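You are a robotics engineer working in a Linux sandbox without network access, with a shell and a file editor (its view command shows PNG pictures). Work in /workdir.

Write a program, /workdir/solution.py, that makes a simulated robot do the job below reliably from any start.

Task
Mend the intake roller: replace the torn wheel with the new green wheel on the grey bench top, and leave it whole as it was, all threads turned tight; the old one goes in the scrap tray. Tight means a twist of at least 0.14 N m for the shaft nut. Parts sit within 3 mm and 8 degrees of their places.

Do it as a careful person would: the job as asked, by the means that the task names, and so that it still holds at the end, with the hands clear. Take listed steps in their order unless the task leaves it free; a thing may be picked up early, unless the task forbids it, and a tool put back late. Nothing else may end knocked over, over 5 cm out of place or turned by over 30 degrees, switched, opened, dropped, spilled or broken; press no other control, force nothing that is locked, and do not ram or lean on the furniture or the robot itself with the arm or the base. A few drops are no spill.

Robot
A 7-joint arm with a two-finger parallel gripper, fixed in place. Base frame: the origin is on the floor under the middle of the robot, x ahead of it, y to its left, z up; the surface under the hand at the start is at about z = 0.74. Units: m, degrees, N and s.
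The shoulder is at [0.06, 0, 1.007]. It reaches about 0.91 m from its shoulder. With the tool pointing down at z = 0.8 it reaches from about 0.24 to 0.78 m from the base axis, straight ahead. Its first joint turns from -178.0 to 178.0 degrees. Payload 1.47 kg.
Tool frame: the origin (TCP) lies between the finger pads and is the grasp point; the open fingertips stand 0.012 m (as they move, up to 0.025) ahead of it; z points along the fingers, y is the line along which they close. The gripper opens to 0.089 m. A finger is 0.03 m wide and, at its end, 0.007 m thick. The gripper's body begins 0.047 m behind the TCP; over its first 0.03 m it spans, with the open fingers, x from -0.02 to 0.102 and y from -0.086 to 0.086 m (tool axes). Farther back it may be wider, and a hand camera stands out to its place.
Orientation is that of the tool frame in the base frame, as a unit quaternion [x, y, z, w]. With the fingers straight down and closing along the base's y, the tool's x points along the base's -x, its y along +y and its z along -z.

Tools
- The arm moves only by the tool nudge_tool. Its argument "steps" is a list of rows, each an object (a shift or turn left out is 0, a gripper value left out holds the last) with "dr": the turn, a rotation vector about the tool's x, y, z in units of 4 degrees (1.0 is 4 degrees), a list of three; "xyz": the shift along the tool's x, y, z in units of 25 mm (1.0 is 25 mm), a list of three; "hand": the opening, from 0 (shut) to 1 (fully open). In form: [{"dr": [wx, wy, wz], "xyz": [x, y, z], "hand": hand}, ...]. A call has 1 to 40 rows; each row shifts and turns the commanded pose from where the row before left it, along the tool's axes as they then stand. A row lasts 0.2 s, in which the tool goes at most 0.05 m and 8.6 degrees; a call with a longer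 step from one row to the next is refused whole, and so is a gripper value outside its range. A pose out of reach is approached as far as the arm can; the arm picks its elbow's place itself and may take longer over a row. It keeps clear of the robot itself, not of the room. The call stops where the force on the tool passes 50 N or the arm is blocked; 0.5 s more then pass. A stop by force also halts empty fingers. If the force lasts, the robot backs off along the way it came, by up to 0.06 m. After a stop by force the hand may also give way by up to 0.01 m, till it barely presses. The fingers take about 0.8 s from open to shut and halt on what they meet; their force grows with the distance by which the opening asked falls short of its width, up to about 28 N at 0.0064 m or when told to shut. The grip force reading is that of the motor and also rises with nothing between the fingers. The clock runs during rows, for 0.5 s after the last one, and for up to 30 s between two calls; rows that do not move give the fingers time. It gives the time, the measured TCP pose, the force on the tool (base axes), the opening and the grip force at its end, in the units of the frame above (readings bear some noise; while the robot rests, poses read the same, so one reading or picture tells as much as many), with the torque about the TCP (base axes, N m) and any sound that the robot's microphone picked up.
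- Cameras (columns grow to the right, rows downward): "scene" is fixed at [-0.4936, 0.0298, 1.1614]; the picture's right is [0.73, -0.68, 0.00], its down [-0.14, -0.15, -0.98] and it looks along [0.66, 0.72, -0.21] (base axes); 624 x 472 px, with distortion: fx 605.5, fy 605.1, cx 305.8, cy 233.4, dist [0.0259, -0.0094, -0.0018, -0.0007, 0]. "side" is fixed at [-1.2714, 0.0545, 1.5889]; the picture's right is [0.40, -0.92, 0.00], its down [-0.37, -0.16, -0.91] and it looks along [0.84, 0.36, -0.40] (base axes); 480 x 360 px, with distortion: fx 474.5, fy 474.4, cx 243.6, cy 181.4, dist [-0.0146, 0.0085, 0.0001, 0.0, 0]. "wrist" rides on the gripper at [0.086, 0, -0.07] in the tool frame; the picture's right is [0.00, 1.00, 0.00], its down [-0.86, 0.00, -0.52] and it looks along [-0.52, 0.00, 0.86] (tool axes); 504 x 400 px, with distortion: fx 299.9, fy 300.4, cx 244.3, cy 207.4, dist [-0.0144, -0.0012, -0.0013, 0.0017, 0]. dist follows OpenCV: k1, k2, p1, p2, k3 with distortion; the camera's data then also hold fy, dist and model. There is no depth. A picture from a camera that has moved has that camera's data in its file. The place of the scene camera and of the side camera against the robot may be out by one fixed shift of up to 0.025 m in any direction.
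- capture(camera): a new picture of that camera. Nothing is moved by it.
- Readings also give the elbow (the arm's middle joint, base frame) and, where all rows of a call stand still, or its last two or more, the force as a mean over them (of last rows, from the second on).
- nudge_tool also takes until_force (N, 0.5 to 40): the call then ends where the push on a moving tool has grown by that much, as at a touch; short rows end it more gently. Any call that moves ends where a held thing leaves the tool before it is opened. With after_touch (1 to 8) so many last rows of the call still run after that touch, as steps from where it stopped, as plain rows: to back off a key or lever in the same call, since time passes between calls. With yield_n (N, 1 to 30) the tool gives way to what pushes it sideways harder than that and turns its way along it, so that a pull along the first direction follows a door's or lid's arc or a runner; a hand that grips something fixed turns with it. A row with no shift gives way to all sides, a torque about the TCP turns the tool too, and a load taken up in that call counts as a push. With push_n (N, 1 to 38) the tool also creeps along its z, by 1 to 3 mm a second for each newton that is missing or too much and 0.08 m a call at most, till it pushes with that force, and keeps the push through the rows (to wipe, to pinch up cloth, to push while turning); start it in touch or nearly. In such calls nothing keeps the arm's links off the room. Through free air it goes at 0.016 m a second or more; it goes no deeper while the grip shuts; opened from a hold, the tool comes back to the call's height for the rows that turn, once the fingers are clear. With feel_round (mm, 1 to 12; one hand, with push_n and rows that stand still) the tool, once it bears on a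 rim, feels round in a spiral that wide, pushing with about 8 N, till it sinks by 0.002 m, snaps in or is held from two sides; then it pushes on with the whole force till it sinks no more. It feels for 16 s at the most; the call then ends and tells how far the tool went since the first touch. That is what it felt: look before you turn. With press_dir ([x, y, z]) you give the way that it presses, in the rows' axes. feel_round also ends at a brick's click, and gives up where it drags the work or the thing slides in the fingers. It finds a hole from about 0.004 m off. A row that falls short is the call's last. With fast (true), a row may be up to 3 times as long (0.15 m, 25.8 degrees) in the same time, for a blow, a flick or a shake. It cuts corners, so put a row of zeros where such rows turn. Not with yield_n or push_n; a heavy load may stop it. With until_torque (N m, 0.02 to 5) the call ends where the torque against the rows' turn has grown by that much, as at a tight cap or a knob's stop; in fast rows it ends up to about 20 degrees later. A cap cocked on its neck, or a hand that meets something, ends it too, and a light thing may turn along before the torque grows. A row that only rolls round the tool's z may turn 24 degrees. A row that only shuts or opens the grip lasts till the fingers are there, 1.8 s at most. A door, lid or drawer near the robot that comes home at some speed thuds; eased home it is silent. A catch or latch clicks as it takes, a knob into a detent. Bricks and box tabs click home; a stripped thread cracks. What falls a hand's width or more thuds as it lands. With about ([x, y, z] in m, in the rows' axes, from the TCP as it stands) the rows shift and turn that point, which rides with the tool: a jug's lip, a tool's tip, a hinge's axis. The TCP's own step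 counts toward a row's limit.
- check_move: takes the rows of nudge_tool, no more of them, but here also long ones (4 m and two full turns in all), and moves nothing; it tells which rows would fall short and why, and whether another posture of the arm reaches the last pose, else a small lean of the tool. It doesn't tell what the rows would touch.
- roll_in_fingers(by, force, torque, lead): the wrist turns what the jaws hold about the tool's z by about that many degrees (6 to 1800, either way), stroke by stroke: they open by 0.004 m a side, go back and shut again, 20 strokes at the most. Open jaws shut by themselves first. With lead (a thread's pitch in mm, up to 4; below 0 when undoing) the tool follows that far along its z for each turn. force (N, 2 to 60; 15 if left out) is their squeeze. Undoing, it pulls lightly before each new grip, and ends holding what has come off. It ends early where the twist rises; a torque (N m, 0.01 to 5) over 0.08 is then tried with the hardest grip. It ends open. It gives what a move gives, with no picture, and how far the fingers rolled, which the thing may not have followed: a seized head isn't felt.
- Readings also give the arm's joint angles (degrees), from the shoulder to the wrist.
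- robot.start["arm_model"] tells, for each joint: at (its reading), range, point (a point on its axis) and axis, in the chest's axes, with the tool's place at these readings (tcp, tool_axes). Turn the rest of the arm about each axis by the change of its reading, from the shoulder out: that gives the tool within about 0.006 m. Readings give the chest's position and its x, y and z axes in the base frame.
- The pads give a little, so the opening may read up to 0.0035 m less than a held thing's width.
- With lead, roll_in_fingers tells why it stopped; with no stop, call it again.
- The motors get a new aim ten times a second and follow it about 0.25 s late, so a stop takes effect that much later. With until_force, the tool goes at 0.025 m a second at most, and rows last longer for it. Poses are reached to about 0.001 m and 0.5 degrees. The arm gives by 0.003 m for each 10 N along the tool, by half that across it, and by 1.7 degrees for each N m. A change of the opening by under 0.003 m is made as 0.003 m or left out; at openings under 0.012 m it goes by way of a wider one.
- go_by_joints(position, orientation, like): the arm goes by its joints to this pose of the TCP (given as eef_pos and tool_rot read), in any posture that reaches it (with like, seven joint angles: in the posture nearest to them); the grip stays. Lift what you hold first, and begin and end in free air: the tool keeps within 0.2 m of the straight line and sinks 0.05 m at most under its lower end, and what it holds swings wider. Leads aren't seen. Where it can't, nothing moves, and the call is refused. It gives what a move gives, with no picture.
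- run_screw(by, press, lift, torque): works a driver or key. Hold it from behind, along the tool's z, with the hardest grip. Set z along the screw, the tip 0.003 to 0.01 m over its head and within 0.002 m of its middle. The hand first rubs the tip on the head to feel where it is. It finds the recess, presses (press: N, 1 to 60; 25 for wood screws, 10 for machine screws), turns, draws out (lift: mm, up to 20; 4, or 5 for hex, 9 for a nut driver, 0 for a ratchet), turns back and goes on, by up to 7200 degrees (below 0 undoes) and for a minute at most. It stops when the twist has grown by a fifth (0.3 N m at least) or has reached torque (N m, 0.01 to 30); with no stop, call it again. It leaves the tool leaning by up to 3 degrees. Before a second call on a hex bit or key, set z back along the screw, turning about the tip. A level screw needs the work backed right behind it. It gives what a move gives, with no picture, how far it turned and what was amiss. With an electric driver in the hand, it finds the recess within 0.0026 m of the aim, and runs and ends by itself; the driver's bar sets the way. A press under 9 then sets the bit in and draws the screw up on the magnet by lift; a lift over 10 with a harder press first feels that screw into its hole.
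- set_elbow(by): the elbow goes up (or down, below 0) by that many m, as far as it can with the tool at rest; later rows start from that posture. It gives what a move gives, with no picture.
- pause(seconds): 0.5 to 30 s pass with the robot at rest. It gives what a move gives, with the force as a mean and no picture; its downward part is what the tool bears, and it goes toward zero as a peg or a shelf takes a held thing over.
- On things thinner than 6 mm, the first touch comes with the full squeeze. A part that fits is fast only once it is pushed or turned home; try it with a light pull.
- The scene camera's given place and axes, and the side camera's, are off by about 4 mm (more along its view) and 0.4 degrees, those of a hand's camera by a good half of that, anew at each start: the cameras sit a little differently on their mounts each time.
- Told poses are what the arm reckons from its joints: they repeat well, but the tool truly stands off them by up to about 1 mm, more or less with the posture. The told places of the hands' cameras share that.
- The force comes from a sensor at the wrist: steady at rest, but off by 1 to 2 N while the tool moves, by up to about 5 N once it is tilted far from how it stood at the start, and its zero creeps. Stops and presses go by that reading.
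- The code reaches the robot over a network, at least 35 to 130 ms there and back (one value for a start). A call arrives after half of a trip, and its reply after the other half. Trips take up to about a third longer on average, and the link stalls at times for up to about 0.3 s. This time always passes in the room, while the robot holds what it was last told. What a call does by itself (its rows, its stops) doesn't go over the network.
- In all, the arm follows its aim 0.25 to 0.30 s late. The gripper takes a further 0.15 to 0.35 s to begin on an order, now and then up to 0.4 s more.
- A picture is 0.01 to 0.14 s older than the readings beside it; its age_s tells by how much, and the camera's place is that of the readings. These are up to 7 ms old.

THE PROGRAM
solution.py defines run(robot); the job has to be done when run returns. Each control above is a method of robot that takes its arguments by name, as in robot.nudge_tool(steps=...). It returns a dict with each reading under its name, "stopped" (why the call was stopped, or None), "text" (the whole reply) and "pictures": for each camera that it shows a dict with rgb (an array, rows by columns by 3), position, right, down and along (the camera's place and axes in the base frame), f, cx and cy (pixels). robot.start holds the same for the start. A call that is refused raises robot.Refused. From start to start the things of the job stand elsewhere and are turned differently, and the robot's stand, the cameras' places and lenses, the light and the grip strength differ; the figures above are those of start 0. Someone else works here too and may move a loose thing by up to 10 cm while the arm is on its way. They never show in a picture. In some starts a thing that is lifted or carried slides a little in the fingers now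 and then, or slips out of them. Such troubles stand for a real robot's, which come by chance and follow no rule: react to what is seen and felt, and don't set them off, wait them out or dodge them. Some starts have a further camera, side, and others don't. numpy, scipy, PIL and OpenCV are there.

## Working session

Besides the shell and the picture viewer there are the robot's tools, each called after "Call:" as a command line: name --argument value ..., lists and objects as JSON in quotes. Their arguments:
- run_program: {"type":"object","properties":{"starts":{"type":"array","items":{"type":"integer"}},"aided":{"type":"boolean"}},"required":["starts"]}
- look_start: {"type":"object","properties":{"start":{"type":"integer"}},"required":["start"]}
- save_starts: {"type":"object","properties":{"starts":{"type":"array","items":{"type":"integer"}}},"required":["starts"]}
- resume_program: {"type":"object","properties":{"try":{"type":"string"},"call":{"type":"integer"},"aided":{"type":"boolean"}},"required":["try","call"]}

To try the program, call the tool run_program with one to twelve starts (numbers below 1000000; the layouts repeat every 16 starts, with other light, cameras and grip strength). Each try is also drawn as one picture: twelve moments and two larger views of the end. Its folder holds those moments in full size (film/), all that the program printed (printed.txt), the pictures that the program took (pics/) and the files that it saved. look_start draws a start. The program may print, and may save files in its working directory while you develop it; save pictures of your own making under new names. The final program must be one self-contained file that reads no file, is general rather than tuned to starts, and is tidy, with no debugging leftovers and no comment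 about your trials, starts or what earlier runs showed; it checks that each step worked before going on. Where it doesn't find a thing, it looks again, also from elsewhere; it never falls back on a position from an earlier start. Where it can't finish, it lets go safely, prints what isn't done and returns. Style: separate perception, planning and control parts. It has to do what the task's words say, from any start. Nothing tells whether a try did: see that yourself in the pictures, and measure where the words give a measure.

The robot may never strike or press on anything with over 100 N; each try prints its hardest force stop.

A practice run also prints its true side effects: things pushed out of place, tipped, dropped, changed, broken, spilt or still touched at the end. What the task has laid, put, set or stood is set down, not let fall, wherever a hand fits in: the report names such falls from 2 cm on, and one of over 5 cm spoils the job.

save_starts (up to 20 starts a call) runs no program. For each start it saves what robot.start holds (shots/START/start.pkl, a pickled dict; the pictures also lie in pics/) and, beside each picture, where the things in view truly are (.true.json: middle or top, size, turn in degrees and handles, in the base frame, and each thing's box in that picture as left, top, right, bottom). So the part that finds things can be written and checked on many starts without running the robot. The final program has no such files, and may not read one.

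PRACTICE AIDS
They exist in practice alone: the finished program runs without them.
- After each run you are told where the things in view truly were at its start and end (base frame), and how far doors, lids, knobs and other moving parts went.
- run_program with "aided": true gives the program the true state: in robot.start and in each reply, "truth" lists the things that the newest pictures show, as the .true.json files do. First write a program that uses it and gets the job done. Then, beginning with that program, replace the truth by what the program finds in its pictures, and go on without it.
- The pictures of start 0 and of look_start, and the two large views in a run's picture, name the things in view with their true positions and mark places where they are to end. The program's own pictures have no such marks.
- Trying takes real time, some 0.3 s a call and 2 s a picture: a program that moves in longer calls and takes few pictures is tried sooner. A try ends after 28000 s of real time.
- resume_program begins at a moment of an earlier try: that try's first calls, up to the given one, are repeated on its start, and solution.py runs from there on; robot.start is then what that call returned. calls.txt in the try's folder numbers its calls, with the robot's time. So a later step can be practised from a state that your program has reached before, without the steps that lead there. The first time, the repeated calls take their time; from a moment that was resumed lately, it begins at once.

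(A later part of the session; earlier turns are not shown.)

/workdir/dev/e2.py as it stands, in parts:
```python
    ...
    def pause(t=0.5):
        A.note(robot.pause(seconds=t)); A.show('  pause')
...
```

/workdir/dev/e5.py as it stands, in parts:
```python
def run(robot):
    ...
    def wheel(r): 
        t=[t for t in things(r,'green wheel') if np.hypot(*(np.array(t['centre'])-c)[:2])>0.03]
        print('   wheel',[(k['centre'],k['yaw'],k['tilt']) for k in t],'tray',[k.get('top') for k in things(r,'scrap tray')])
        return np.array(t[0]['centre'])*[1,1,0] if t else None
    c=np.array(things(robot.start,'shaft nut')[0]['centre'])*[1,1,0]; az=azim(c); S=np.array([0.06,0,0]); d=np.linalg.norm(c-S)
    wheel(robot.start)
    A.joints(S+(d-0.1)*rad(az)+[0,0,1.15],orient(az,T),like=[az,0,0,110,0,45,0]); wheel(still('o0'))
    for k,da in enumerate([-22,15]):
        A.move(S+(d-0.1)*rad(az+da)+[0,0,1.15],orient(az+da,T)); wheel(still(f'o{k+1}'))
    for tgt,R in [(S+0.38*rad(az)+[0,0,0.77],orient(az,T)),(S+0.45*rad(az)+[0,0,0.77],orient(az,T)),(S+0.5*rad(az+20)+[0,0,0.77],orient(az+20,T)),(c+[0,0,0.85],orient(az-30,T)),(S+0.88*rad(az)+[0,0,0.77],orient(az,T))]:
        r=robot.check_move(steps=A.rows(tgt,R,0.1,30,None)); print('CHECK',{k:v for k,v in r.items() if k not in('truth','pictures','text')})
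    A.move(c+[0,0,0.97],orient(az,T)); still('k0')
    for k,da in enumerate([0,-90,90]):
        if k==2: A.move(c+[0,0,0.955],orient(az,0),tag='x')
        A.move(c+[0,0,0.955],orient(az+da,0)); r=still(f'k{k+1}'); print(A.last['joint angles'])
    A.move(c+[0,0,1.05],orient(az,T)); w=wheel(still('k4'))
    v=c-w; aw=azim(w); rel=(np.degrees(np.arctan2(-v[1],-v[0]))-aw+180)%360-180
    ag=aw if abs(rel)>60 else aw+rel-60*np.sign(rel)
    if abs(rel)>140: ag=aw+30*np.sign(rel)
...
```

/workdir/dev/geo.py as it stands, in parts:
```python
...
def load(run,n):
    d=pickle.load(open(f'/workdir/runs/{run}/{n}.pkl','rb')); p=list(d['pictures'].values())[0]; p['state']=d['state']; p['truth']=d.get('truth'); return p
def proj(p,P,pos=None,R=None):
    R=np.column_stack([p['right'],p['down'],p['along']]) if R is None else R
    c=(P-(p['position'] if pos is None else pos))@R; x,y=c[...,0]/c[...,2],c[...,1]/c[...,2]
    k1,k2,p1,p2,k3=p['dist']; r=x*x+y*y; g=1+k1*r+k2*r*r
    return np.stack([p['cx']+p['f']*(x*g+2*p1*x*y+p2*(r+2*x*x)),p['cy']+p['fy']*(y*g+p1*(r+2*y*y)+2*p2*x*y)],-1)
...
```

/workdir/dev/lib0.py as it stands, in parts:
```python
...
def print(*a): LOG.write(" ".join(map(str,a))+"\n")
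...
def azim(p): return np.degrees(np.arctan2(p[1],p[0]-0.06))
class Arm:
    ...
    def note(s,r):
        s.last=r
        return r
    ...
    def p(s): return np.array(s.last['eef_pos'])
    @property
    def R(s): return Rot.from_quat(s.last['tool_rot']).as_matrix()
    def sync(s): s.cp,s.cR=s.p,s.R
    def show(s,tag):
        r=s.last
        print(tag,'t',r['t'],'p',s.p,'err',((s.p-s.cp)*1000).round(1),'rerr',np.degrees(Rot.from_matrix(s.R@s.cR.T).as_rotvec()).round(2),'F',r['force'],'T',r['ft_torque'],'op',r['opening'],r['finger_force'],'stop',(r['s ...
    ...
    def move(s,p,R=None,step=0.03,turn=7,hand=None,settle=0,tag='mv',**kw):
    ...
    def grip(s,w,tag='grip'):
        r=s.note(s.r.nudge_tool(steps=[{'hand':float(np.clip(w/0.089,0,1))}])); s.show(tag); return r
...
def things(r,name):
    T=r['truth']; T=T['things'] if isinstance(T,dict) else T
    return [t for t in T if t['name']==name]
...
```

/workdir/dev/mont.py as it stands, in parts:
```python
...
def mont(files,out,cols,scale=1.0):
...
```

View /workdir/dev/z.png

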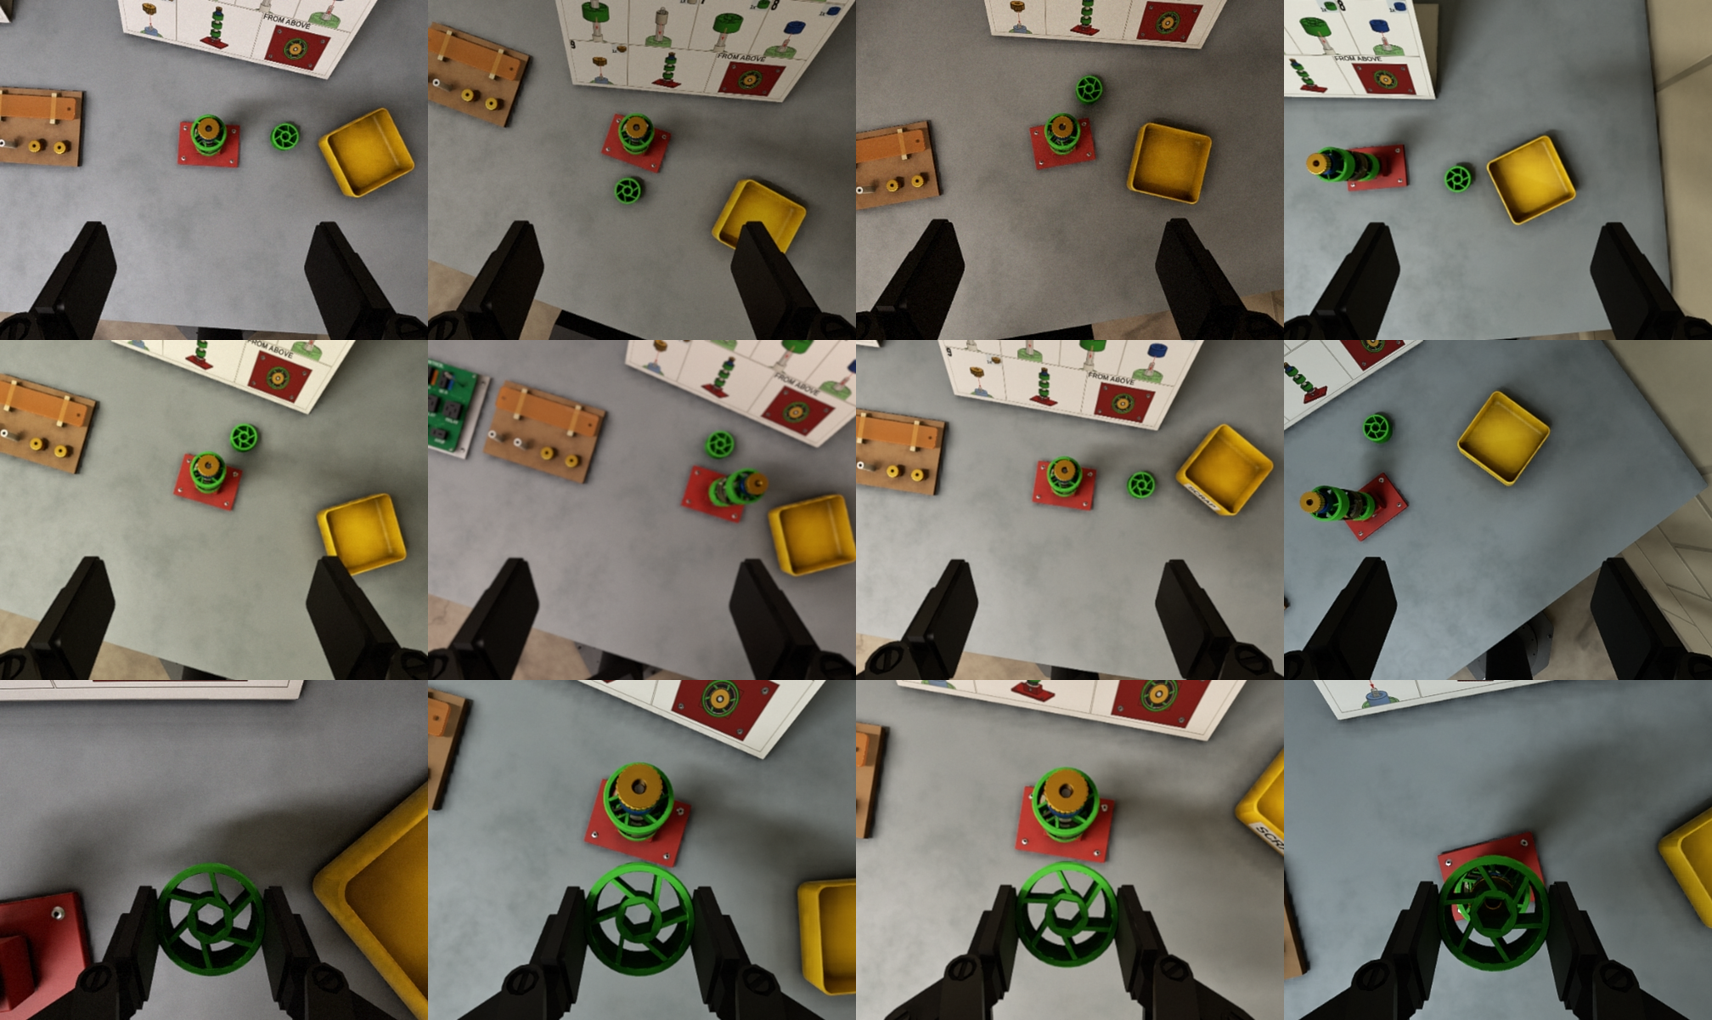

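```bash
mkdir -p /workdir/src && cd /workdir && cat > src/a_geometry.py <<'E'
"""Mend the intake roller: swap its torn wheel for the new one and rebuild it.

The nut and the parts above the torn wheel are taken off and set down on free
bench, the torn wheel is laid in the scrap tray, and the stack is built up again
with the new wheel before the nut is turned tight.

Layout of this file: geometry and models, perception, planning, control, the job.
Units are m, degrees, N and s; places are in the base frame unless said otherwise.
"""
import itertools
from dataclasses import dataclass

import cv2
import numpy as np
from scipy import ndimage
from scipy.optimize import least_squares
from scipy.spatial.transform import Rotation

# ======================================================================
# Geometry and models
# ======================================================================

X, Y, UP = np.eye(3)
LEVEL = np.array([1.0, 1.0, 0.0])
SHOULDER = np.array([0.06, 0.0, 1.007])
NOMINAL_BENCH = 0.74


def turn(degrees):
    """Rotation matrix of a rotation vector given in degrees."""
    return Rotation.from_rotvec(np.radians(degrees)).as_matrix()


def turn_of(matrix):
    return np.degrees(Rotation.from_matrix(matrix).as_rotvec())


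def swing(source, target):
    """The shortest rotation that takes one unit vector to another."""
    axis = np.cross(source, target)
    size = np.linalg.norm(axis)
    if size < 1e-9:
        return np.eye(3)
    return turn(axis / size * np.degrees(np.arctan2(size, source @ target)))


def angle_between(first, second):
    return np.degrees(np.arctan2(np.linalg.norm(np.cross(first, second)), first @ second))


def wrap(angle, period=360.0):
    return (angle + period / 2) % period - period / 2


def heading(azimuth):
    return np.array([np.cos(np.radians(azimuth)), np.sin(np.radians(azimuth)), 0.0])


def azimuth_of(vector):
    return np.degrees(np.arctan2(vector[1], vector[0]))


def bearing(point):
    """Azimuth of a point as seen from the shoulder."""
    return azimuth_of(point - SHOULDER)


def span(first, second):
    """Level distance between two points."""
    return np.linalg.norm((np.asarray(first) - second)[..., :2], axis=-1)


def at_height(point, z):
    return np.array([point[0], point[1], z])


@dataclass(frozen=True, eq=False)
class Pose:
    """A frame: its origin p and its axes as the columns of R."""
    p: np.ndarray
    R: np.ndarray

    @staticmethod
    def upright(point, yaw=0.0):
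        return Pose(np.array(point, float), turn(UP * yaw))

    def __matmul__(self, other):
        return Pose(self.p + self.R @ other.p, self.R @ other.R)

    def inverse(self):
        return Pose(-self.R.T @ self.p, self.R.T)

    def outward(self, points):
        return points @ self.R.T + self.p

    def inward(self, points):
        return (points - self.p) @ self.R

    def shifted(self, shift):
        return Pose(self.p + shift, self.R)

    def at_height(self, z):
        return Pose(at_height(self.p, z), self.R)

    def turned(self, rotation, about):
        return Pose(about + rotation @ (self.p - about), rotation @ self.R)

    @property
    def axis(self):
        return self.R[:, 2]

    @property
    def yaw(self):
        return azimuth_of(self.R[:, 0])


def circle(radius, count):
    """Points and outward normals round a circle."""
    angles = (np.arange(count) + 0.5) * 2 * np.pi / count
    normals = np.column_stack([np.cos(angles), np.sin(angles)])
    return radius * normals, normals


def segment(start, end, count):
    """Points along a line, short of its ends, with normals to its right."""
    start, end = np.asarray(start), np.asarray(end)
    along = (end - start) / np.linalg.norm(end - start)
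    shares = (np.arange(count) + 1.0) / (count + 1)
    return start + shares[:, None] * (end - start), np.tile([along[1], -along[0]], (count, 1))


def polygon(corners, count):
    return join([segment(a, b, count) for a, b in zip(corners, np.roll(corners, -1, axis=0))])


def join(outlines):
    return tuple(np.concatenate(column) for column in zip(*outlines))


def hollow(outline):
    return outline[0], -outline[1]


class Prism:
    """A flat outline drawn out along z, with its origin in the middle of its foot.

    `rounds` are the outlines that look alike at any yaw and `keys` the others;
    their normals point away from the material. `solid` tells where material is.
    """

    def __init__(self, colour, radius, height, solid, rounds=(), keys=(), bottom=0.0, bevel=0.0005):
        self.colour, self.radius, self.height, self.bottom = colour, radius, height, bottom
        self.solid = solid
        points, normals = join([*rounds, *keys])
        count = len(points)
        levels = np.repeat([height - bevel, bottom + bevel], count)
        self.points = np.column_stack([np.tile(points, (2, 1)), levels])
        self.normals = np.column_stack([np.tile(normals, (2, 1)), np.zeros(2 * count)])
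        self.tangents = np.cross(UP, self.normals)
        self.keyed = np.tile(np.arange(count) >= sum(len(o[0]) for o in rounds), 2)
        self.slab = (bottom + 2 * bevel, height - 2 * bevel)
        self.middle = UP * (height + bottom) / 2

    @property
    def width(self):
        return 2 * self.radius

    def hides(self, points, eye):
        """Which points (own frame) have material between them and the eye."""
        rays = eye - points
        rays /= np.linalg.norm(rays, axis=1, keepdims=True)
        rise = np.where(np.abs(rays[:, 2]) < 1e-6, 1e-6, rays[:, 2])
        ends = np.sort((np.array(self.slab) - points[:, 2:]) / rise[:, None], axis=1)
        nearest = np.sum((self.middle - points) * rays, axis=1)
        size = np.hypot(self.radius, self.height / 2)
        first = np.maximum(ends[:, 0], np.maximum(nearest - size, 0.0))
        last = np.minimum(ends[:, 1], nearest + size)
        steps = first[:, None] + (last - first)[:, None] * np.linspace(0, 1, 14) ** 1.5
        track = points[:, None, :2] + steps[..., None] * rays[:, None, :2]
        return (last > first) & self.solid(track).any(axis=1)


HEX_BORE = 0.0068       # half the bore's width across its flats; a flat faces each part's x
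HEX_FACES = np.array([heading(60 * k)[:2] for k in range(6)])
HEX_OUTLINE = hollow(polygon([heading(60 * k + 30)[:2] * HEX_BORE / np.cos(np.pi / 6)
                              for k in range(6)], 5))


def outside_hex(xy):
    return (xy @ HEX_FACES.T).max(axis=-1) > HEX_BORE


def hex_ring(colour, radius, height):
    return Prism(colour, radius, height,
                 lambda xy: (np.linalg.norm(xy, axis=-1) < radius) & outside_hex(xy),
                 [circle(radius, 48)], [HEX_OUTLINE])


def spoked_wheel(colour):
    tyre, rim, hub, half_spoke = 0.0254, 0.0218, 0.0104, 0.0009
    spokes = [(heading(60 * k - 2)[:2] * hub, heading(60 * k + 20)[:2] * rim) for k in range(6)]
    sides = [segment(root, tip, 1)[1][0] for root, tip in spokes]

    def solid(xy):
        radius = np.linalg.norm(xy, axis=-1)
        filled = (radius > rim) | (radius < hub)
        for (root, tip), side in zip(spokes, sides):
            filled |= (np.abs((xy - root) @ side) < half_spoke) & (xy @ (tip - root) > 0)
        return filled & (radius < tyre) & outside_hex(xy)

    flanks = []
    for (root, tip), side in zip(spokes, sides):
        shift = side * half_spoke
        flanks += [segment(root + shift, tip + shift, 4), segment(tip - shift, root - shift, 4)]
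    return Prism(colour, tyre, 0.022, solid, [circle(tyre, 66), hollow(circle(rim, 54)), circle(hub, 24)],
                 [HEX_OUTLINE, *flanks])


def knurled_nut():
    radius, bore = 0.0138, 0.0045
    return Prism("gold", radius, 0.015,
                 lambda xy: np.abs(np.linalg.norm(xy, axis=-1) - (radius + bore) / 2) < (radius - bore) / 2,
                 [circle(radius, 60), hollow(circle(bore, 24))], bottom=0.005)


def block(colour, half_x, half_y, height):
    corners = np.array([[1, -1], [1, 1], [-1, 1], [-1, -1]]) * [half_x, half_y]
    return Prism(colour, np.hypot(half_x, half_y), height,
                 lambda xy: (np.abs(xy) < [half_x, half_y]).all(axis=-1), keys=[polygon(corners, 16)])


WHEEL = spoked_wheel("green")
TORN_WHEEL = spoked_wheel("dark")
SPACER = hex_ring("pale", 0.0105, 0.020)
COLLAR = hex_ring("blue", 0.014, 0.012)
PULLEY = hex_ring("dark", 0.020, 0.016)
NUT = knurled_nut()
PLATE = block("red", 0.060, 0.042, 0.006)
BOSS = block("red", 0.024, 0.020, 0.030)
TRAY = block("gold", 0.065, 0.065, 0.040)
TRAY_FLOOR = 0.004

STACK = (PULLEY, WHEEL, SPACER, WHEEL, SPACER, WHEEL, COLLAR, NUT)
SEATS = (0.030, 0.046, 0.068, 0.088, 0.110, 0.1295, 0.1512, 0.1648)   # their feet above the bench
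HEX_TOP = 0.161         # where the shaft's hexagon gives way to the threaded stud
STUD_TOP = 0.174
SHAFT_RADIUS = 0.0074
THREAD_PITCH = 0.00125

FULL_OPENING = 0.089
HALF_FINGER = 0.015


def finger_reach(opening):
    """How far the fingertips stand ahead of the TCP: they swing on links."""
    link, splay = 0.055, 0.0355
    now = splay - (FULL_OPENING - opening) / 2
    return 0.012 + np.sqrt(link ** 2 - now ** 2) - np.sqrt(link ** 2 - splay ** 2)


def finger_boxes(opening):
    """The fingers and their links as boxes (low and high corner) in the tool frame."""
    tip, pad, knuckle = finger_reach(opening), opening / 2, 0.054 + 0.37 * opening
    left = np.array([[[-0.016, pad, tip - 0.042], [0.016, pad + 0.0075, tip]],
                     [[-0.009, pad, tip - 0.042], [0.009, pad + 0.016, tip - 0.006]],
                     [[-0.015, pad, tip - 0.060], [0.015, pad + 0.028, tip - 0.034]],
                     [[-0.015, 0.020, -0.100], [0.015, knuckle, tip - 0.048]]])
    right = left.copy()
    right[:, :, 1] = -left[:, ::-1, 1]
    return np.concatenate([left, right])


HAND_BOXES = np.array([[[-0.025, -0.050, -0.080], [0.025, 0.050, -0.046]],     # palm
                       [[-0.033, -0.053, -0.125], [0.033, 0.053, -0.080]],     # body
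                       [[-0.040, -0.050, -0.290], [0.040, 0.050, -0.125]],     # flange and wrist
                       [[-0.058, -0.018, -0.125], [-0.030, 0.018, -0.085]],    # box on the back
                       [[0.073, -0.015, -0.105], [0.108, 0.015, -0.066]],      # camera
                       [[0.030, -0.008, -0.135], [0.085, 0.008, -0.090]]])     # its bracket

E
cat > src/b_view.py <<'E'

# ======================================================================
# Perception
# ======================================================================

class Picture:
    """The pixels of one picture, its lens, and what is read from them."""

    def __init__(self, data):
        self.rgb = np.asarray(data["rgb"], np.float32)
        self.matrix = np.array([[data["f"], 0, data["cx"]], [0, data.get("fy", data["f"]), data["cy"]], [0, 0, 1]])
        self.distortion = np.array(data.get("dist", np.zeros(5)), float)
        self.smooth = cv2.GaussianBlur(self.rgb, (0, 0), 0.8)
        self.tones = np.sqrt(self.smooth + 12.0)
        plain = self.smooth[(np.ptp(self.smooth, axis=2) < 0.35 * self.smooth.max(axis=2))
                            & (self.smooth.max(axis=2) > 60)]
        self.balanced = self.smooth / (np.median(plain, axis=0) if len(plain) > 500 else 128.0)
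        self.colours = self._name_colours()
        self._flow = self._edge_flow()
        self._blurred_flow = {}

    def _name_colours(self):
        """Masks of the job's colours; the grey of the bench counts as 1."""
        r, g, b = np.moveaxis(self.balanced + 0.03, 2, 0)
        high, low = self.balanced.max(axis=2), self.balanced.min(axis=2)
        masks = {"green": (g > 1.35 * r) & (g > 1.5 * b),
                 "red": (r > 1.9 * g) & (r > 1.9 * b) & (g < 1.6 * b),
                 "gold": (r > 2.4 * b) & (g > 1.7 * b) & (g > 0.48 * r) & (g < r),
                 "blue": (b > 1.7 * r) & (b > 1.2 * g),
                 "pale": low > 0.7 * high}
        masks["dark"] = (high < 0.7) & ~masks["green"] & ~masks["blue"] & ~masks["red"]
        return {name: mask.astype(np.float32) for name, mask in masks.items()}

    def _edge_flow(self):
        """Edge directions as doubled angles, of length 1 on clear edges and 0 on plain ground."""
        gx = cv2.Sobel(self.tones, cv2.CV_32F, 1, 0, scale=1 / 8)
        gy = cv2.Sobel(self.tones, cv2.CV_32F, 0, 1, scale=1 / 8)
        xx, yy, xy = (gx * gx).mean(axis=2), (gy * gy).mean(axis=2), (gx * gy).mean(axis=2)
        crest = cv2.dilate(xx + yy, np.ones((3, 3), np.uint8))
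        return np.dstack([xx - yy, 2 * xy]) / (crest + 0.12 ** 2)[..., None]

    def pixels(self, local):
        """Where points given in the camera's frame appear."""
        depth = np.maximum(local[..., 2], 1e-3)
        x, y = np.clip(local[..., 0] / depth, -2, 2), np.clip(local[..., 1] / depth, -2, 2)
        k1, k2, p1, p2, k3 = self.distortion
        r = x * x + y * y
        gain = 1 + r * (k1 + r * (k2 + r * k3))
        u = x * gain + 2 * p1 * x * y + p2 * (r + 2 * x * x)
        v = y * gain + p1 * (r + 2 * y * y) + 2 * p2 * x * y
        return np.stack([u, v], axis=-1) * np.diag(self.matrix)[:2] + self.matrix[:2, 2]

    def rays(self, pixels):
        flat = cv2.undistortPoints(np.asarray(pixels, float).reshape(-1, 1, 2), self.matrix, self.distortion)
        return np.column_stack([flat[:, 0], np.ones(len(flat))])

    def contains(self, pixels, margin=3):
        limits = np.array(self.rgb.shape[1::-1]) - 1 - margin
        return ((pixels >= margin) & (pixels <= limits)).all(axis=-1)

    @staticmethod
    def sample(layer, pixels):
        """Values of a picture layer at an array of pixels; 0 outside it."""
        where = [pixels[..., 1], pixels[..., 0]]
        if layer.ndim == 2:
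            return ndimage.map_coordinates(layer, where, order=1)
        return np.stack([ndimage.map_coordinates(layer[..., k], where, order=1)
                         for k in range(layer.shape[2])], axis=-1)

    def agreement(self, pixels, normals, blur):
        """From -1 to 1: how well edges near these pixels run across the given normals."""
        if blur not in self._blurred_flow:
            self._blurred_flow[blur] = cv2.GaussianBlur(self._flow, (0, 0), blur)
        flow = self.sample(self._blurred_flow[blur], pixels)
        nx, ny = normals[..., 0], normals[..., 1]
        return flow[..., 0] * (nx * nx - ny * ny) + flow[..., 1] * 2 * nx * ny

    def nearest_edges(self, pixels, normals, reach):
        """Offsets along the normals to the nearest clear edge, and weights for them."""
        step = 0.5
        offsets = np.arange(-reach - 1.0, reach + 1.01, step)
        profile = self.sample(self.smooth, pixels[:, None] + offsets[:, None] * normals[:, None])
        slope = np.sqrt(((profile[:, 2:] - profile[:, :-2]) ** 2).mean(axis=2))
        before, middle, after, offsets = slope[:, :-2], slope[:, 1:-1], slope[:, 2:], offsets[2:-2]
        merit = middle * ((middle >= before) & (middle >= after)) * np.exp(-(offsets / reach) ** 2)
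        best = np.arange(len(pixels)), merit.argmax(axis=1)
        bend = np.minimum(before[best] - 2 * middle[best] + after[best], -1e-6)
        fraction = np.clip((before[best] - after[best]) / (2 * bend), -0.5, 0.5)
        return offsets[best[1]] + step * fraction, merit[best] ** 2 / (merit[best] ** 2 + 8.0 ** 2)


@dataclass(frozen=True, eq=False)
class View:
    """A picture with the camera's pose and, for the wrist camera, the hand's state."""
    picture: Picture
    camera: Pose
    tool: Pose = None
    opening: float = FULL_OPENING

    def remounted(self, mount):
        return View(self.picture, self.tool @ mount, self.tool, self.opening)

    def project(self, points):
        return self.picture.pixels(self.camera.inward(points))

    def on_level(self, pixels, z):
        """The points at height z that these pixels look at."""
        rays = self.picture.rays(pixels) @ self.camera.R.T
        return self.camera.p + rays * (z - self.camera.p[2]) / np.minimum(rays[:, 2:], -1e-3)

    def shows(self, points, margin=0.0005):
        """Which points lie in the picture and not behind a finger."""
        shown = self.picture.contains(self.project(points))
        if self.tool is not None:
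            eye = self.tool.inward(self.camera.p)
            rays = self.tool.inward(points) - eye
            rays[np.abs(rays) < 1e-9] = 1e-9
            for low, high in finger_boxes(self.opening):
                a, b = (low - margin - eye) / rays, (high + margin - eye) / rays
                enter, leave = np.minimum(a, b).max(axis=-1), np.maximum(a, b).min(axis=-1)
                shown &= ~((enter < leave) & (enter < 1) & (leave > 0))
        return shown

    def share(self, colour, points):
        """The share of the points (last but one axis) that appear in this colour."""
        return self.picture.sample(self.picture.colours[colour], self.project(points)).mean(axis=-1)

    def project_edges(self, points, tangents):
        pixels = self.project(points)
        along = self.project(points + 1e-4 * tangents) - pixels
        along /= np.linalg.norm(along, axis=-1, keepdims=True) + 1e-12
        return pixels, along[..., ::-1] * [1, -1]


def told_camera(data):
    axes = np.column_stack([data["right"], data["down"], data["along"]])
    return Pose(np.array(data["position"], float), Rotation.from_matrix(axes).as_matrix())


@dataclass(frozen=True, eq=False)
class Body:
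    shape: Prism
    pose: Pose

    @property
    def middle(self):
        return self.pose.outward(self.shape.middle)

    def moved(self, shift=(0, 0, 0), rotation=(0, 0, 0)):
        """Turned about its own middle, then shifted."""
        return Body(self.shape, self.pose.turned(turn(rotation), self.middle).shifted(np.asarray(shift)))

    def visible_edges(self, view, others=()):
        """A mask of the shape's edge points that the view can show."""
        points = self.pose.outward(self.shape.points + 1e-4 * self.shape.normals)
        shown = view.shows(points)
        for body in (self, *(other for other in others if other is not self)):
            shown &= ~body.shape.hides(body.pose.inward(points), body.pose.inward(view.camera.p))
        return shown

    def edges(self, mask):
        return self.pose.outward(self.shape.points[mask]), self.shape.tangents[mask] @ self.pose.R.T


def support(view, body, others=(), blur=0.5):
    """From about 0 to 1: how much of the body's outline the picture bears out."""
    mask = body.visible_edges(view, others)
    if mask.sum() < 12:
        return 0.0
    return float(view.picture.agreement(*view.project_edges(*body.edges(mask)), blur).mean())


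def fit_edges(scene, spreads, reaches=(3.0, 2.0, 1.5)):
    """Fit model outlines to picture edges.

    scene(x) lists (view, bodies) for the parameters x, which are expected to lie
    within `spreads` of zero. Edges are sought within each reach (pixels) in turn.
    """
    spreads = np.asarray(spreads, float)
    x = np.zeros(len(spreads))
    for reach in reaches:
        targets = []
        for view, bodies in scene(x * spreads):
            for body in bodies:
                mask = body.visible_edges(view, bodies)
                pixels, normals = view.project_edges(*body.edges(mask))
                offsets, weights = view.picture.nearest_edges(pixels, normals, reach)
                targets.append((body.shape.points[mask], pixels + offsets[:, None] * normals, normals, weights))

        def misfit(trial, targets=targets, scale=reach / 3):
            placed = [(view, body) for view, bodies in scene(trial * spreads) for body in bodies]
            terms = [trial]
            for (view, body), (points, found, normals, weights) in zip(placed, targets):
                gaps = np.sum((view.project(body.pose.outward(points)) - found) * normals, axis=1)
                terms.append(np.sign(gaps) * scale * np.sqrt(weights * np.log1p((gaps / scale) ** 2)))
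            return np.concatenate(terms)

        x = least_squares(misfit, x, max_nfev=12, ftol=1e-4).x
    return x * spreads

E
cat > dev/t.py <<'E'
import pickle,glob,sys,time,os
exec(''.join(open(f).read() for f in sorted(glob.glob('/workdir/src/*.py'))))
from PIL import Image, ImageDraw
sys.path.insert(0,'/workdir/dev'); from mont import mont
np.set_printoptions(precision=2,suppress=True,linewidth=200)
M0=Pose(np.array([0.0856,0,-0.0692]),Rotation.from_matrix(np.column_stack([[0,1,0],[-0.856,0,-0.517],[-0.517,0,0.856]])).as_matrix())
def raw(run,n): return pickle.load(open(f'/workdir/runs/{run}/{n}.pkl','rb'))
def lv(run,n,mode='tool',mount=M0):
    d=raw(run,n); p=d['pictures']['wrist']; s=d['state']
    tool=Pose(np.array(s['eef_pos']),Rotation.from_quat(s['tool_rot']).as_matrix())
    tc=told_camera(p)@M0.inverse()
    if mode=='cam': tool=tc
    if mode=='mix': tool=Pose(tool.p,tc.R)
    return View(Picture(p),tool@mount,tool,s['opening']),d.get('truth')
def draw(view,bodies,half=60,k=4,centre=None,text='',gamma=0.7):
    c=view.project(bodies[-1].middle) if centre is None else centre
    x0,y0=int(c[0]-half),int(c[1]-half)
    im=Image.fromarray((255*(view.picture.rgb/255)**gamma).astype(np.uint8)).crop((x0,y0,x0+2*half,y0+2*half)).resize((int(2*half*k),int(2*half*k)),Image.BICUBIC); D=ImageDraw.Draw(im)
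    for b in bodies:
        for u,v in view.project(b.edges(b.visible_edges(view,bodies))[0]):
            u,v=(u-x0+.5)*k,(v-y0+.5)*k; D.rectangle([u-1,v-1,u,v],fill=(255,0,255))
    D.text((3,3),text,fill=(255,255,0))
    return im
E
cat > dev/t1.py <<'E'
exec(open('/workdir/dev/t.py').read())
def roller(base): return [Body(PLATE,base),Body(WHEEL,base.shifted(UP*SEATS[5])),Body(NUT,base.shifted(UP*SEATS[7]))]
ims=[]
for s in (1,2,3,4,7,8,9,13):
  for mode in ('tool','cam'):
    V=[lv(f'006_start{s}',n,mode) for n in ('k0','k1','k2','k3','k4')]
    t=[t for t in V[0][1] if t['name']=='shaft nut'][0]; V=[v[0] for v in V]
    def un(x): return Pose.upright(at_height(t['centre'],0.74)+x[:3],t['yaw']+x[3]),Pose(M0.p+x[4:7],turn(x[7:10])@M0.R)
    def scene(x):
        b,m=un(x); return [(v.remounted(m),roller(b)) for v in V]
    t0=time.time(); x=fit_edges(scene,[.003]*3+[2]+[.003]*3+[.3]*3,(8,6,4,2,1.5)); b,m=un(x)
    res=[]
    for v in V:
        v=v.remounted(m); res.append(fit_edges(lambda y:[(v,roller(b.shifted(np.r_[y,0]))[1:])],[.003,.003],(2,1.5))*1000)
    print(s,mode,x[:3]*1000,x[3].round(2),x[4:7]*1000,x[7:],'res',np.linalg.norm(res,axis=1),round(time.time()-t0,1))
    if s==9 and mode=='tool': ims+=[draw(v.remounted(m),roller(b),80,3,centre=v.project(b.p+UP*0.12)) for v in V[:3]]
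mont(ims,'/workdir/dev/z.png',3)
E
python3 dev/t1.py
```

```text
1 tool [ 0.98  1.19 -0.1 ] 0.71 [ 0.59 -1.34 -1.41] [ 0.1  -0.04 -0.22] res [0.01 0.13 0.25 0.09 0.14] 0.3
1 cam [ 1.11  0.51 -0.85] 0.89 [ 0.47 -1.33 -0.58] [ 0.11 -0.06 -0.31] res [0.13 0.09 0.18 0.07 0.06] 0.3
2 tool [-0.02 -0.22  0.06] 0.31 [ 0.96 -0.75 -1.9 ] [-0.01 -0.15 -0.03] res [0.07 0.07 0.17 0.05 0.04] 0.4
2 cam [ 0.15 -0.73 -0.6 ] 0.54 [ 0.94 -1.1  -0.95] [-0.01 -0.19 -0.19] res [0.13 0.22 0.17 0.17 0.18] 0.3
3 tool [ 0.26 -0.05 -0.47] 0.77 [-1.7   1.17 -0.76] [-0.26  0.03 -0.26] res [0.1  0.15 0.07 0.04 0.08] 0.4
3 cam [-0.1  -1.   -2.11] 0.72 [-1.59  1.16  0.78] [-0.32 -0.09 -0.13] res [0.12 0.1  0.06 0.02 0.19] 0.4
4 tool [-0.03 -0.01 -0.72] 0.73 [-0.07 -1.49  0.12] [ 0.04  0.03 -0.05] res [0.13 0.09 0.06 0.04 0.17] 0.3
4 cam [ 0.26  0.34 -0.88] 0.72 [-0.2  -1.69  0.65] [ 0.03  0.04 -0.11] res [0.11 0.05 0.12 0.03 0.14] 0.4
7 tool [ 0.06 -0.97 -0.59] 0.64 [-2.51 -1.51 -1.24] [-0.1  -0.19 -0.13] res [0.03 0.08 0.17 0.06 0.08] 0.4
7 cam [ 0.37 -1.5  -1.83] 0.49 [-2.48 -1.36 -0.04] [-0.15 -0.18  0.07] res [0.07 0.13 0.07 0.06 0.13] 0.4
8 tool [-0.57 -0.67  0.15] 0.61 [-1.57  0.81 -1.95] [ 0.17  0.01 -0.28] res [0.35 0.18 0.11 0.08 0.13] 0.4
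8 cam [-0.25 -1.   -1.69] 0.3 [-1.59  0.84 -0.1 ] [ 0.06  0.01 -0.12] res [0.11 0.14 0.02 0.11 0.08] 0.4
9 tool [-0.39 -0.05 -0.21] 0.41 [ 4.48 -1.67 -7.99] [-0.06  0.04 -0.06] res [0.14 0.15 0.05 0.06 0.04] 0.4
9 cam [-0.83  0.39 -1.13] 0.4 [ 4.62 -1.41 -6.9 ] [-0.01  0.02 -0.13] res [0.17 0.11 0.12 0.01 0.13] 0.4
13 tool [ 0.11 -0.32 -0.05] 0.7 [-3.53 -0.72  0.22] [ 0.07  0.08 -0.12] res [0.17 0.11 0.09 0.12 0.19] 0.4
13 cam [ 0.74 -0.19 -0.9 ] 0.38 [-3.21 -0.66  1.25] [ 0.   -0.08 -0.  ] res [0.06 0.02 0.09 0.03 0.04] 0.4
```

View /workdir/dev/z.png

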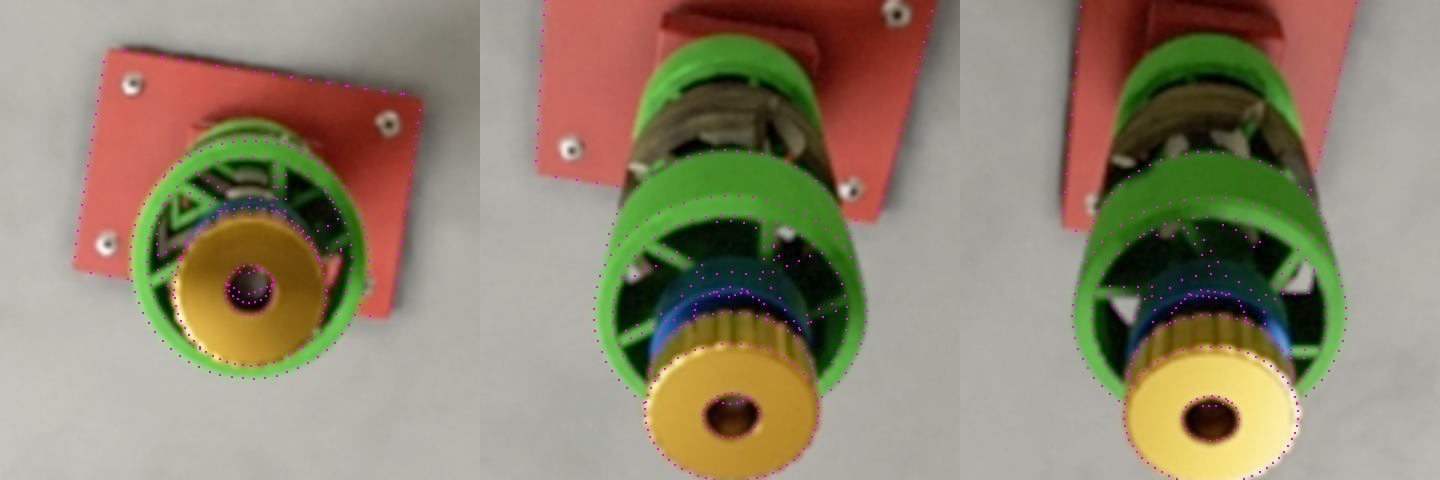

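```bash
cd /workdir && cat > dev/t2.py <<'E'
exec(open('/workdir/dev/t.py').read())
import inspect,re
src=open('/workdir/src/b_view.py').read(); f=src[src.index('def fit_edges'):]
exec(f.replace('def fit_edges','def fit2').replace('(body.shape.points[mask], pixels','(mask, pixels').replace('outward(points)','outward(body.shape.points[points])'))
g=open('/workdir/src/a_geometry.py').read()
w=g[g.index('def spoked_wheel'):g.index('def knurled_nut')]
exec(w.replace('spoked_wheel(colour)','wheelp(q,colour="green")').replace('0.0254, 0.0218, 0.0104, 0.0009','0.0254+q[0],0.0218+q[1],0.0104+q[2],0.0009+q[3]').replace('60 * k - 2','60*k-2+q[4]').replace('60 * k + 20','60*k+20+q[5]').replace('[HEX_OUTLINE, *flanks])','[(HEX_OUTLINE[0]*(1+q[6]/HEX_BORE),HEX_OUTLINE[1]),*flanks],bevel=0.0005+q[7])'))
w=g[g.index('def knurled_nut'):g.index('def block')]
exec(w.replace('knurled_nut()','nutp(q)').replace('0.0138, 0.0045','0.0138+q[0],0.0045+q[1]').replace('bottom=0.005','bottom=0.006+q[2]'))
for s in (1,2,4,9,13):
    V=[lv(f'006_start{s}',n) for n in ('k0','k1','k2','k3','k4')]
    t=[t for t in V[0][1] if t['name']=='shaft nut'][0]; V=[v[0] for v in V]
    def un(x): return Pose.upright(at_height(t['centre'],0.74)+x[:3],t['yaw']+x[3]),Pose(M0.p+x[4:7],turn(x[7:10])@M0.R)
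    def scene(x):
        b,m=un(x); B=[Body(block('red',.06+x[10],.042+x[11],.006),b),Body(WHEEL,(b@Pose.upright([0,0,0],x[16])).shifted(UP*SEATS[5])),Body(COLLAR,b.shifted(UP*SEATS[6])),Body(nutp(x[12:15]),b.shifted(UP*(SEATS[7]+x[15])))]
        return [(v.remounted(m),B) for v in V]
    x=fit2(scene,[.003]*3+[2]+[.003]*3+[.3]*3+[.001]*6+[2],(8,6,4,2,1.5)); b,m=un(x)
    print(s,'base',x[:3]*1000,x[3].round(2),'plate',x[10:12]*1000,'nut',x[12:16]*1000,'wheel yaw',x[16].round(2))
    W=[lv(f'006_start{s}',n,mount=m) for n in ('w0','w2','w4','w7')]; B=[]
    for v,T in W:
        tw=[k for k in T if k['name']=='green wheel' and span(k['centre'],b.p)>0.03][0]
        B.append(Body(WHEEL,Pose.upright(np.array(tw['centre'])-UP*0.011,tw['yaw'])))
    def scene(x):
        sh=wheelp(x[:8]); return [(v,[Body(sh,bb.pose).moved(x[8+6*k:11+6*k],x[11+6*k:14+6*k])]) for k,((v,_),bb) in enumerate(zip(W,B))]
    x=fit2(scene,[.0005]*4+[3,3,.0005,.0005]+([.002]*3+[2]*3)*4,(4,3,2,1.5))
    print('   wheel',x[:4]*1000,x[4:6],x[6:8]*1000,'| yaw',x[13::6],'w4',x[20:23]*1000,x[23:25])
E
python3 dev/t2.py
```

```text
1 base [ 1.01  1.14 -0.73] -0.39 plate [0.1  2.39] nut [ 0.27  0.06 -0.93  0.28] wheel yaw 2.66
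   wheel [ 0.03 -0.15  0.17 -0.89] [-2.62 -0.95] [-0.18  0.48] | yaw [-0.09 -0.04 -0.18 -0.22] w4 [ 0.44  0.43 -0.88] [-0.65  0.45]
2 base [ 0.01 -0.23 -0.53] 0.02 plate [0.34 0.01] nut [ 0.25 -0.01 -0.8   0.28] wheel yaw 1.86
   wheel [-0.01 -0.11  0.14  0.22] [4.13 1.41] [-0.18  0.33] | yaw [-0.11  0.75  0.62  0.71] w4 [ 0.04 -0.13  0.28] [-0.02 -0.07]
4 base [-0.01 -0.03 -1.33] 0.38 plate [0.33 0.14] nut [ 0.26 -0.08 -0.84  0.31] wheel yaw 1.9
   wheel [-0.03 -0.16  0.16  0.23] [4.42 1.37] [-0.15  0.42] | yaw [0.46 0.54 0.56 0.61] w4 [ 0.32  0.16 -0.76] [-0.17  0.03]
9 base [-0.37 -0.14 -1.11] -0.22 plate [0.19 2.77] nut [ 0.29 -0.09 -0.99  0.29] wheel yaw 2.38
   wheel [ 0.01 -0.15  0.18  0.25] [4.03 1.38] [-0.19  0.59] | yaw [0.4  0.2  0.79 0.  ] w4 [ 0.27 -0.16  0.08] [-0.06  0.42]
13 base [ 0.16 -0.27 -0.21] 0.16 plate [0.3  0.14] nut [0.25 0.12 7.57 0.47] wheel yaw 1.92
   wheel [ 0.03 -0.07  0.13  0.2 ] [4.22 1.31] [-0.15  0.17] | yaw [0.57 0.36 0.86 0.36] w4 [ 0.17  0.34 -0.55] [-0.12 -0.18]
```

```bash
cd /workdir && cat > dev/e6.py <<'E'
def run(robot):
    A=Arm(robot); c=np.array([0.0175,0.665,0]); az=azim(c)
    def tr(n=''):
        r=robot.capture(camera='wrist'); print('    ',n,[(t['centre'],t['foot_top_z'],t['yaw'],t['tilt']) for t in things(r,'shaft nut')])
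    def roll(by,lead,step=20,**kw):
        n=int(np.ceil(abs(by)/step)); r=A.note(robot.nudge_tool(steps=[{'dr':[0,0,by/n/4],'xyz':[0,0,lead*by/360/n/0.025]}]*n,**kw)); A.sync(); A.show(f'roll{by} J7 {r["joint angles"][6]}'); 
        extra=[l for l in r['text'].split('\n') if 'sound' in l or 'heard' in l]
        if extra: print(extra)
        return r
    def hold():
        r=A.note(robot.pause(seconds=0.5)); A.show('  hold')
    roll(25,0)
    A.move(c+[0,0,0.945],step=0.01); tr()
    A.move(c+[0,0,0.925],step=0.001,until_force=3); tr('touch')
    try: roll(20,0.00125); step=20
    except robot.Refused as e: print('REFUSED',e); step=8
    for k in range(9):
        r=roll(250,0.00125,step,until_torque=0.1); tr()
        if r['stopped']: break
        A.grip(0.038,'x'); roll(-250,0); A.grip(0.016,'x')
    hold()
    A.grip(0.038,'x'); roll(-60,0); hold(); A.grip(0.016,'x'); hold()
    for k in range(14):
        roll(2,0,1); 
        if k%2: tr()
        if abs(A.last['ft_torque'][2])>0.3: break
    hold(); A.grip(0.038,'x'); tr('released'); A.grip(0.016,'x')
    for k in range(5):
        roll(-1,0,1)
    tr()
E
cat dev/lib0.py dev/e6.py > solution.py
```

```text
(no output)
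```

Call:
resume_program --try "002_start0" --call 21 --aided true

```text
start 0: the program ran to its end; ended at 337 s after 85 calls; force stops 0; side effects: ir nut is still touched; picture: runs/007_start0/film.png
truly, at the start (base frame, m): roller pulley middle [0.018, 0.665, 0.778], turned 0.0 degrees; green wheel middle [0.018, 0.665, 0.797], turned 0.0 degrees; hex spacer middle [0.018, 0.665, 0.818], turned 0.0 degrees; green wheel middle [0.164, 0.619, 0.751], turned 108.0 degrees; hex spacer middle [0.018, 0.665, 0.86], turned 0.0 degrees; green wheel middle [0.018, 0.665, 0.88], turned 0.0 degrees; shaft collar middle [0.018, 0.665, 0.897], turned 0.0 degrees; shaft nut middle [0.018, 0.665, 0.912], turned 0.0 degrees; torn wheel middle [0.018, 0.665, 0.839], turned 0.0 degrees; scrap tray top [0.353, 0.672, 0.744], turned -6.0 degrees
truly, at the end (base frame, m): roller pulley middle [0.018, 0.665, 0.778], turned 0.0 degrees; green wheel middle [0.018, 0.665, 0.797], turned 0.0 degrees; hex spacer middle [0.018, 0.665, 0.818], turned 0.0 degrees; green wheel middle [0.164, 0.619, 0.751], turned 108.0 degrees; hex spacer middle [0.018, 0.665, 0.86], turned 0.0 degrees; green wheel middle [0.018, 0.665, 0.88], turned 0.0 degrees; shaft collar middle [0.018, 0.665, 0.897], turned 0.0 degrees; shaft nut middle [0.018, 0.665, 0.912], turned 141.0 degrees; torn wheel middle [0.018, 0.665, 0.839], turned 0.0 degrees; scrap tray top [0.353, 0.672, 0.744], turned -6.0 degrees; intake roller leaflet middle [-0.092, 0.891, 0.873], turned 5.0 degrees; guard nut middle [-0.271, 0.64, 0.758], turned 0.0 degrees; scrap tray middle [0.353, 0.672, 0.76], turned -6.0 degrees; guard nut middle [-0.321, 0.64, 0.758], turned 0.0 degrees; fuse guard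 middle [-0.346, 0.716, 0.763], turned 0.0 degrees; guard board middle [-0.346, 0.68, 0.751], turned 0.0 degrees
```

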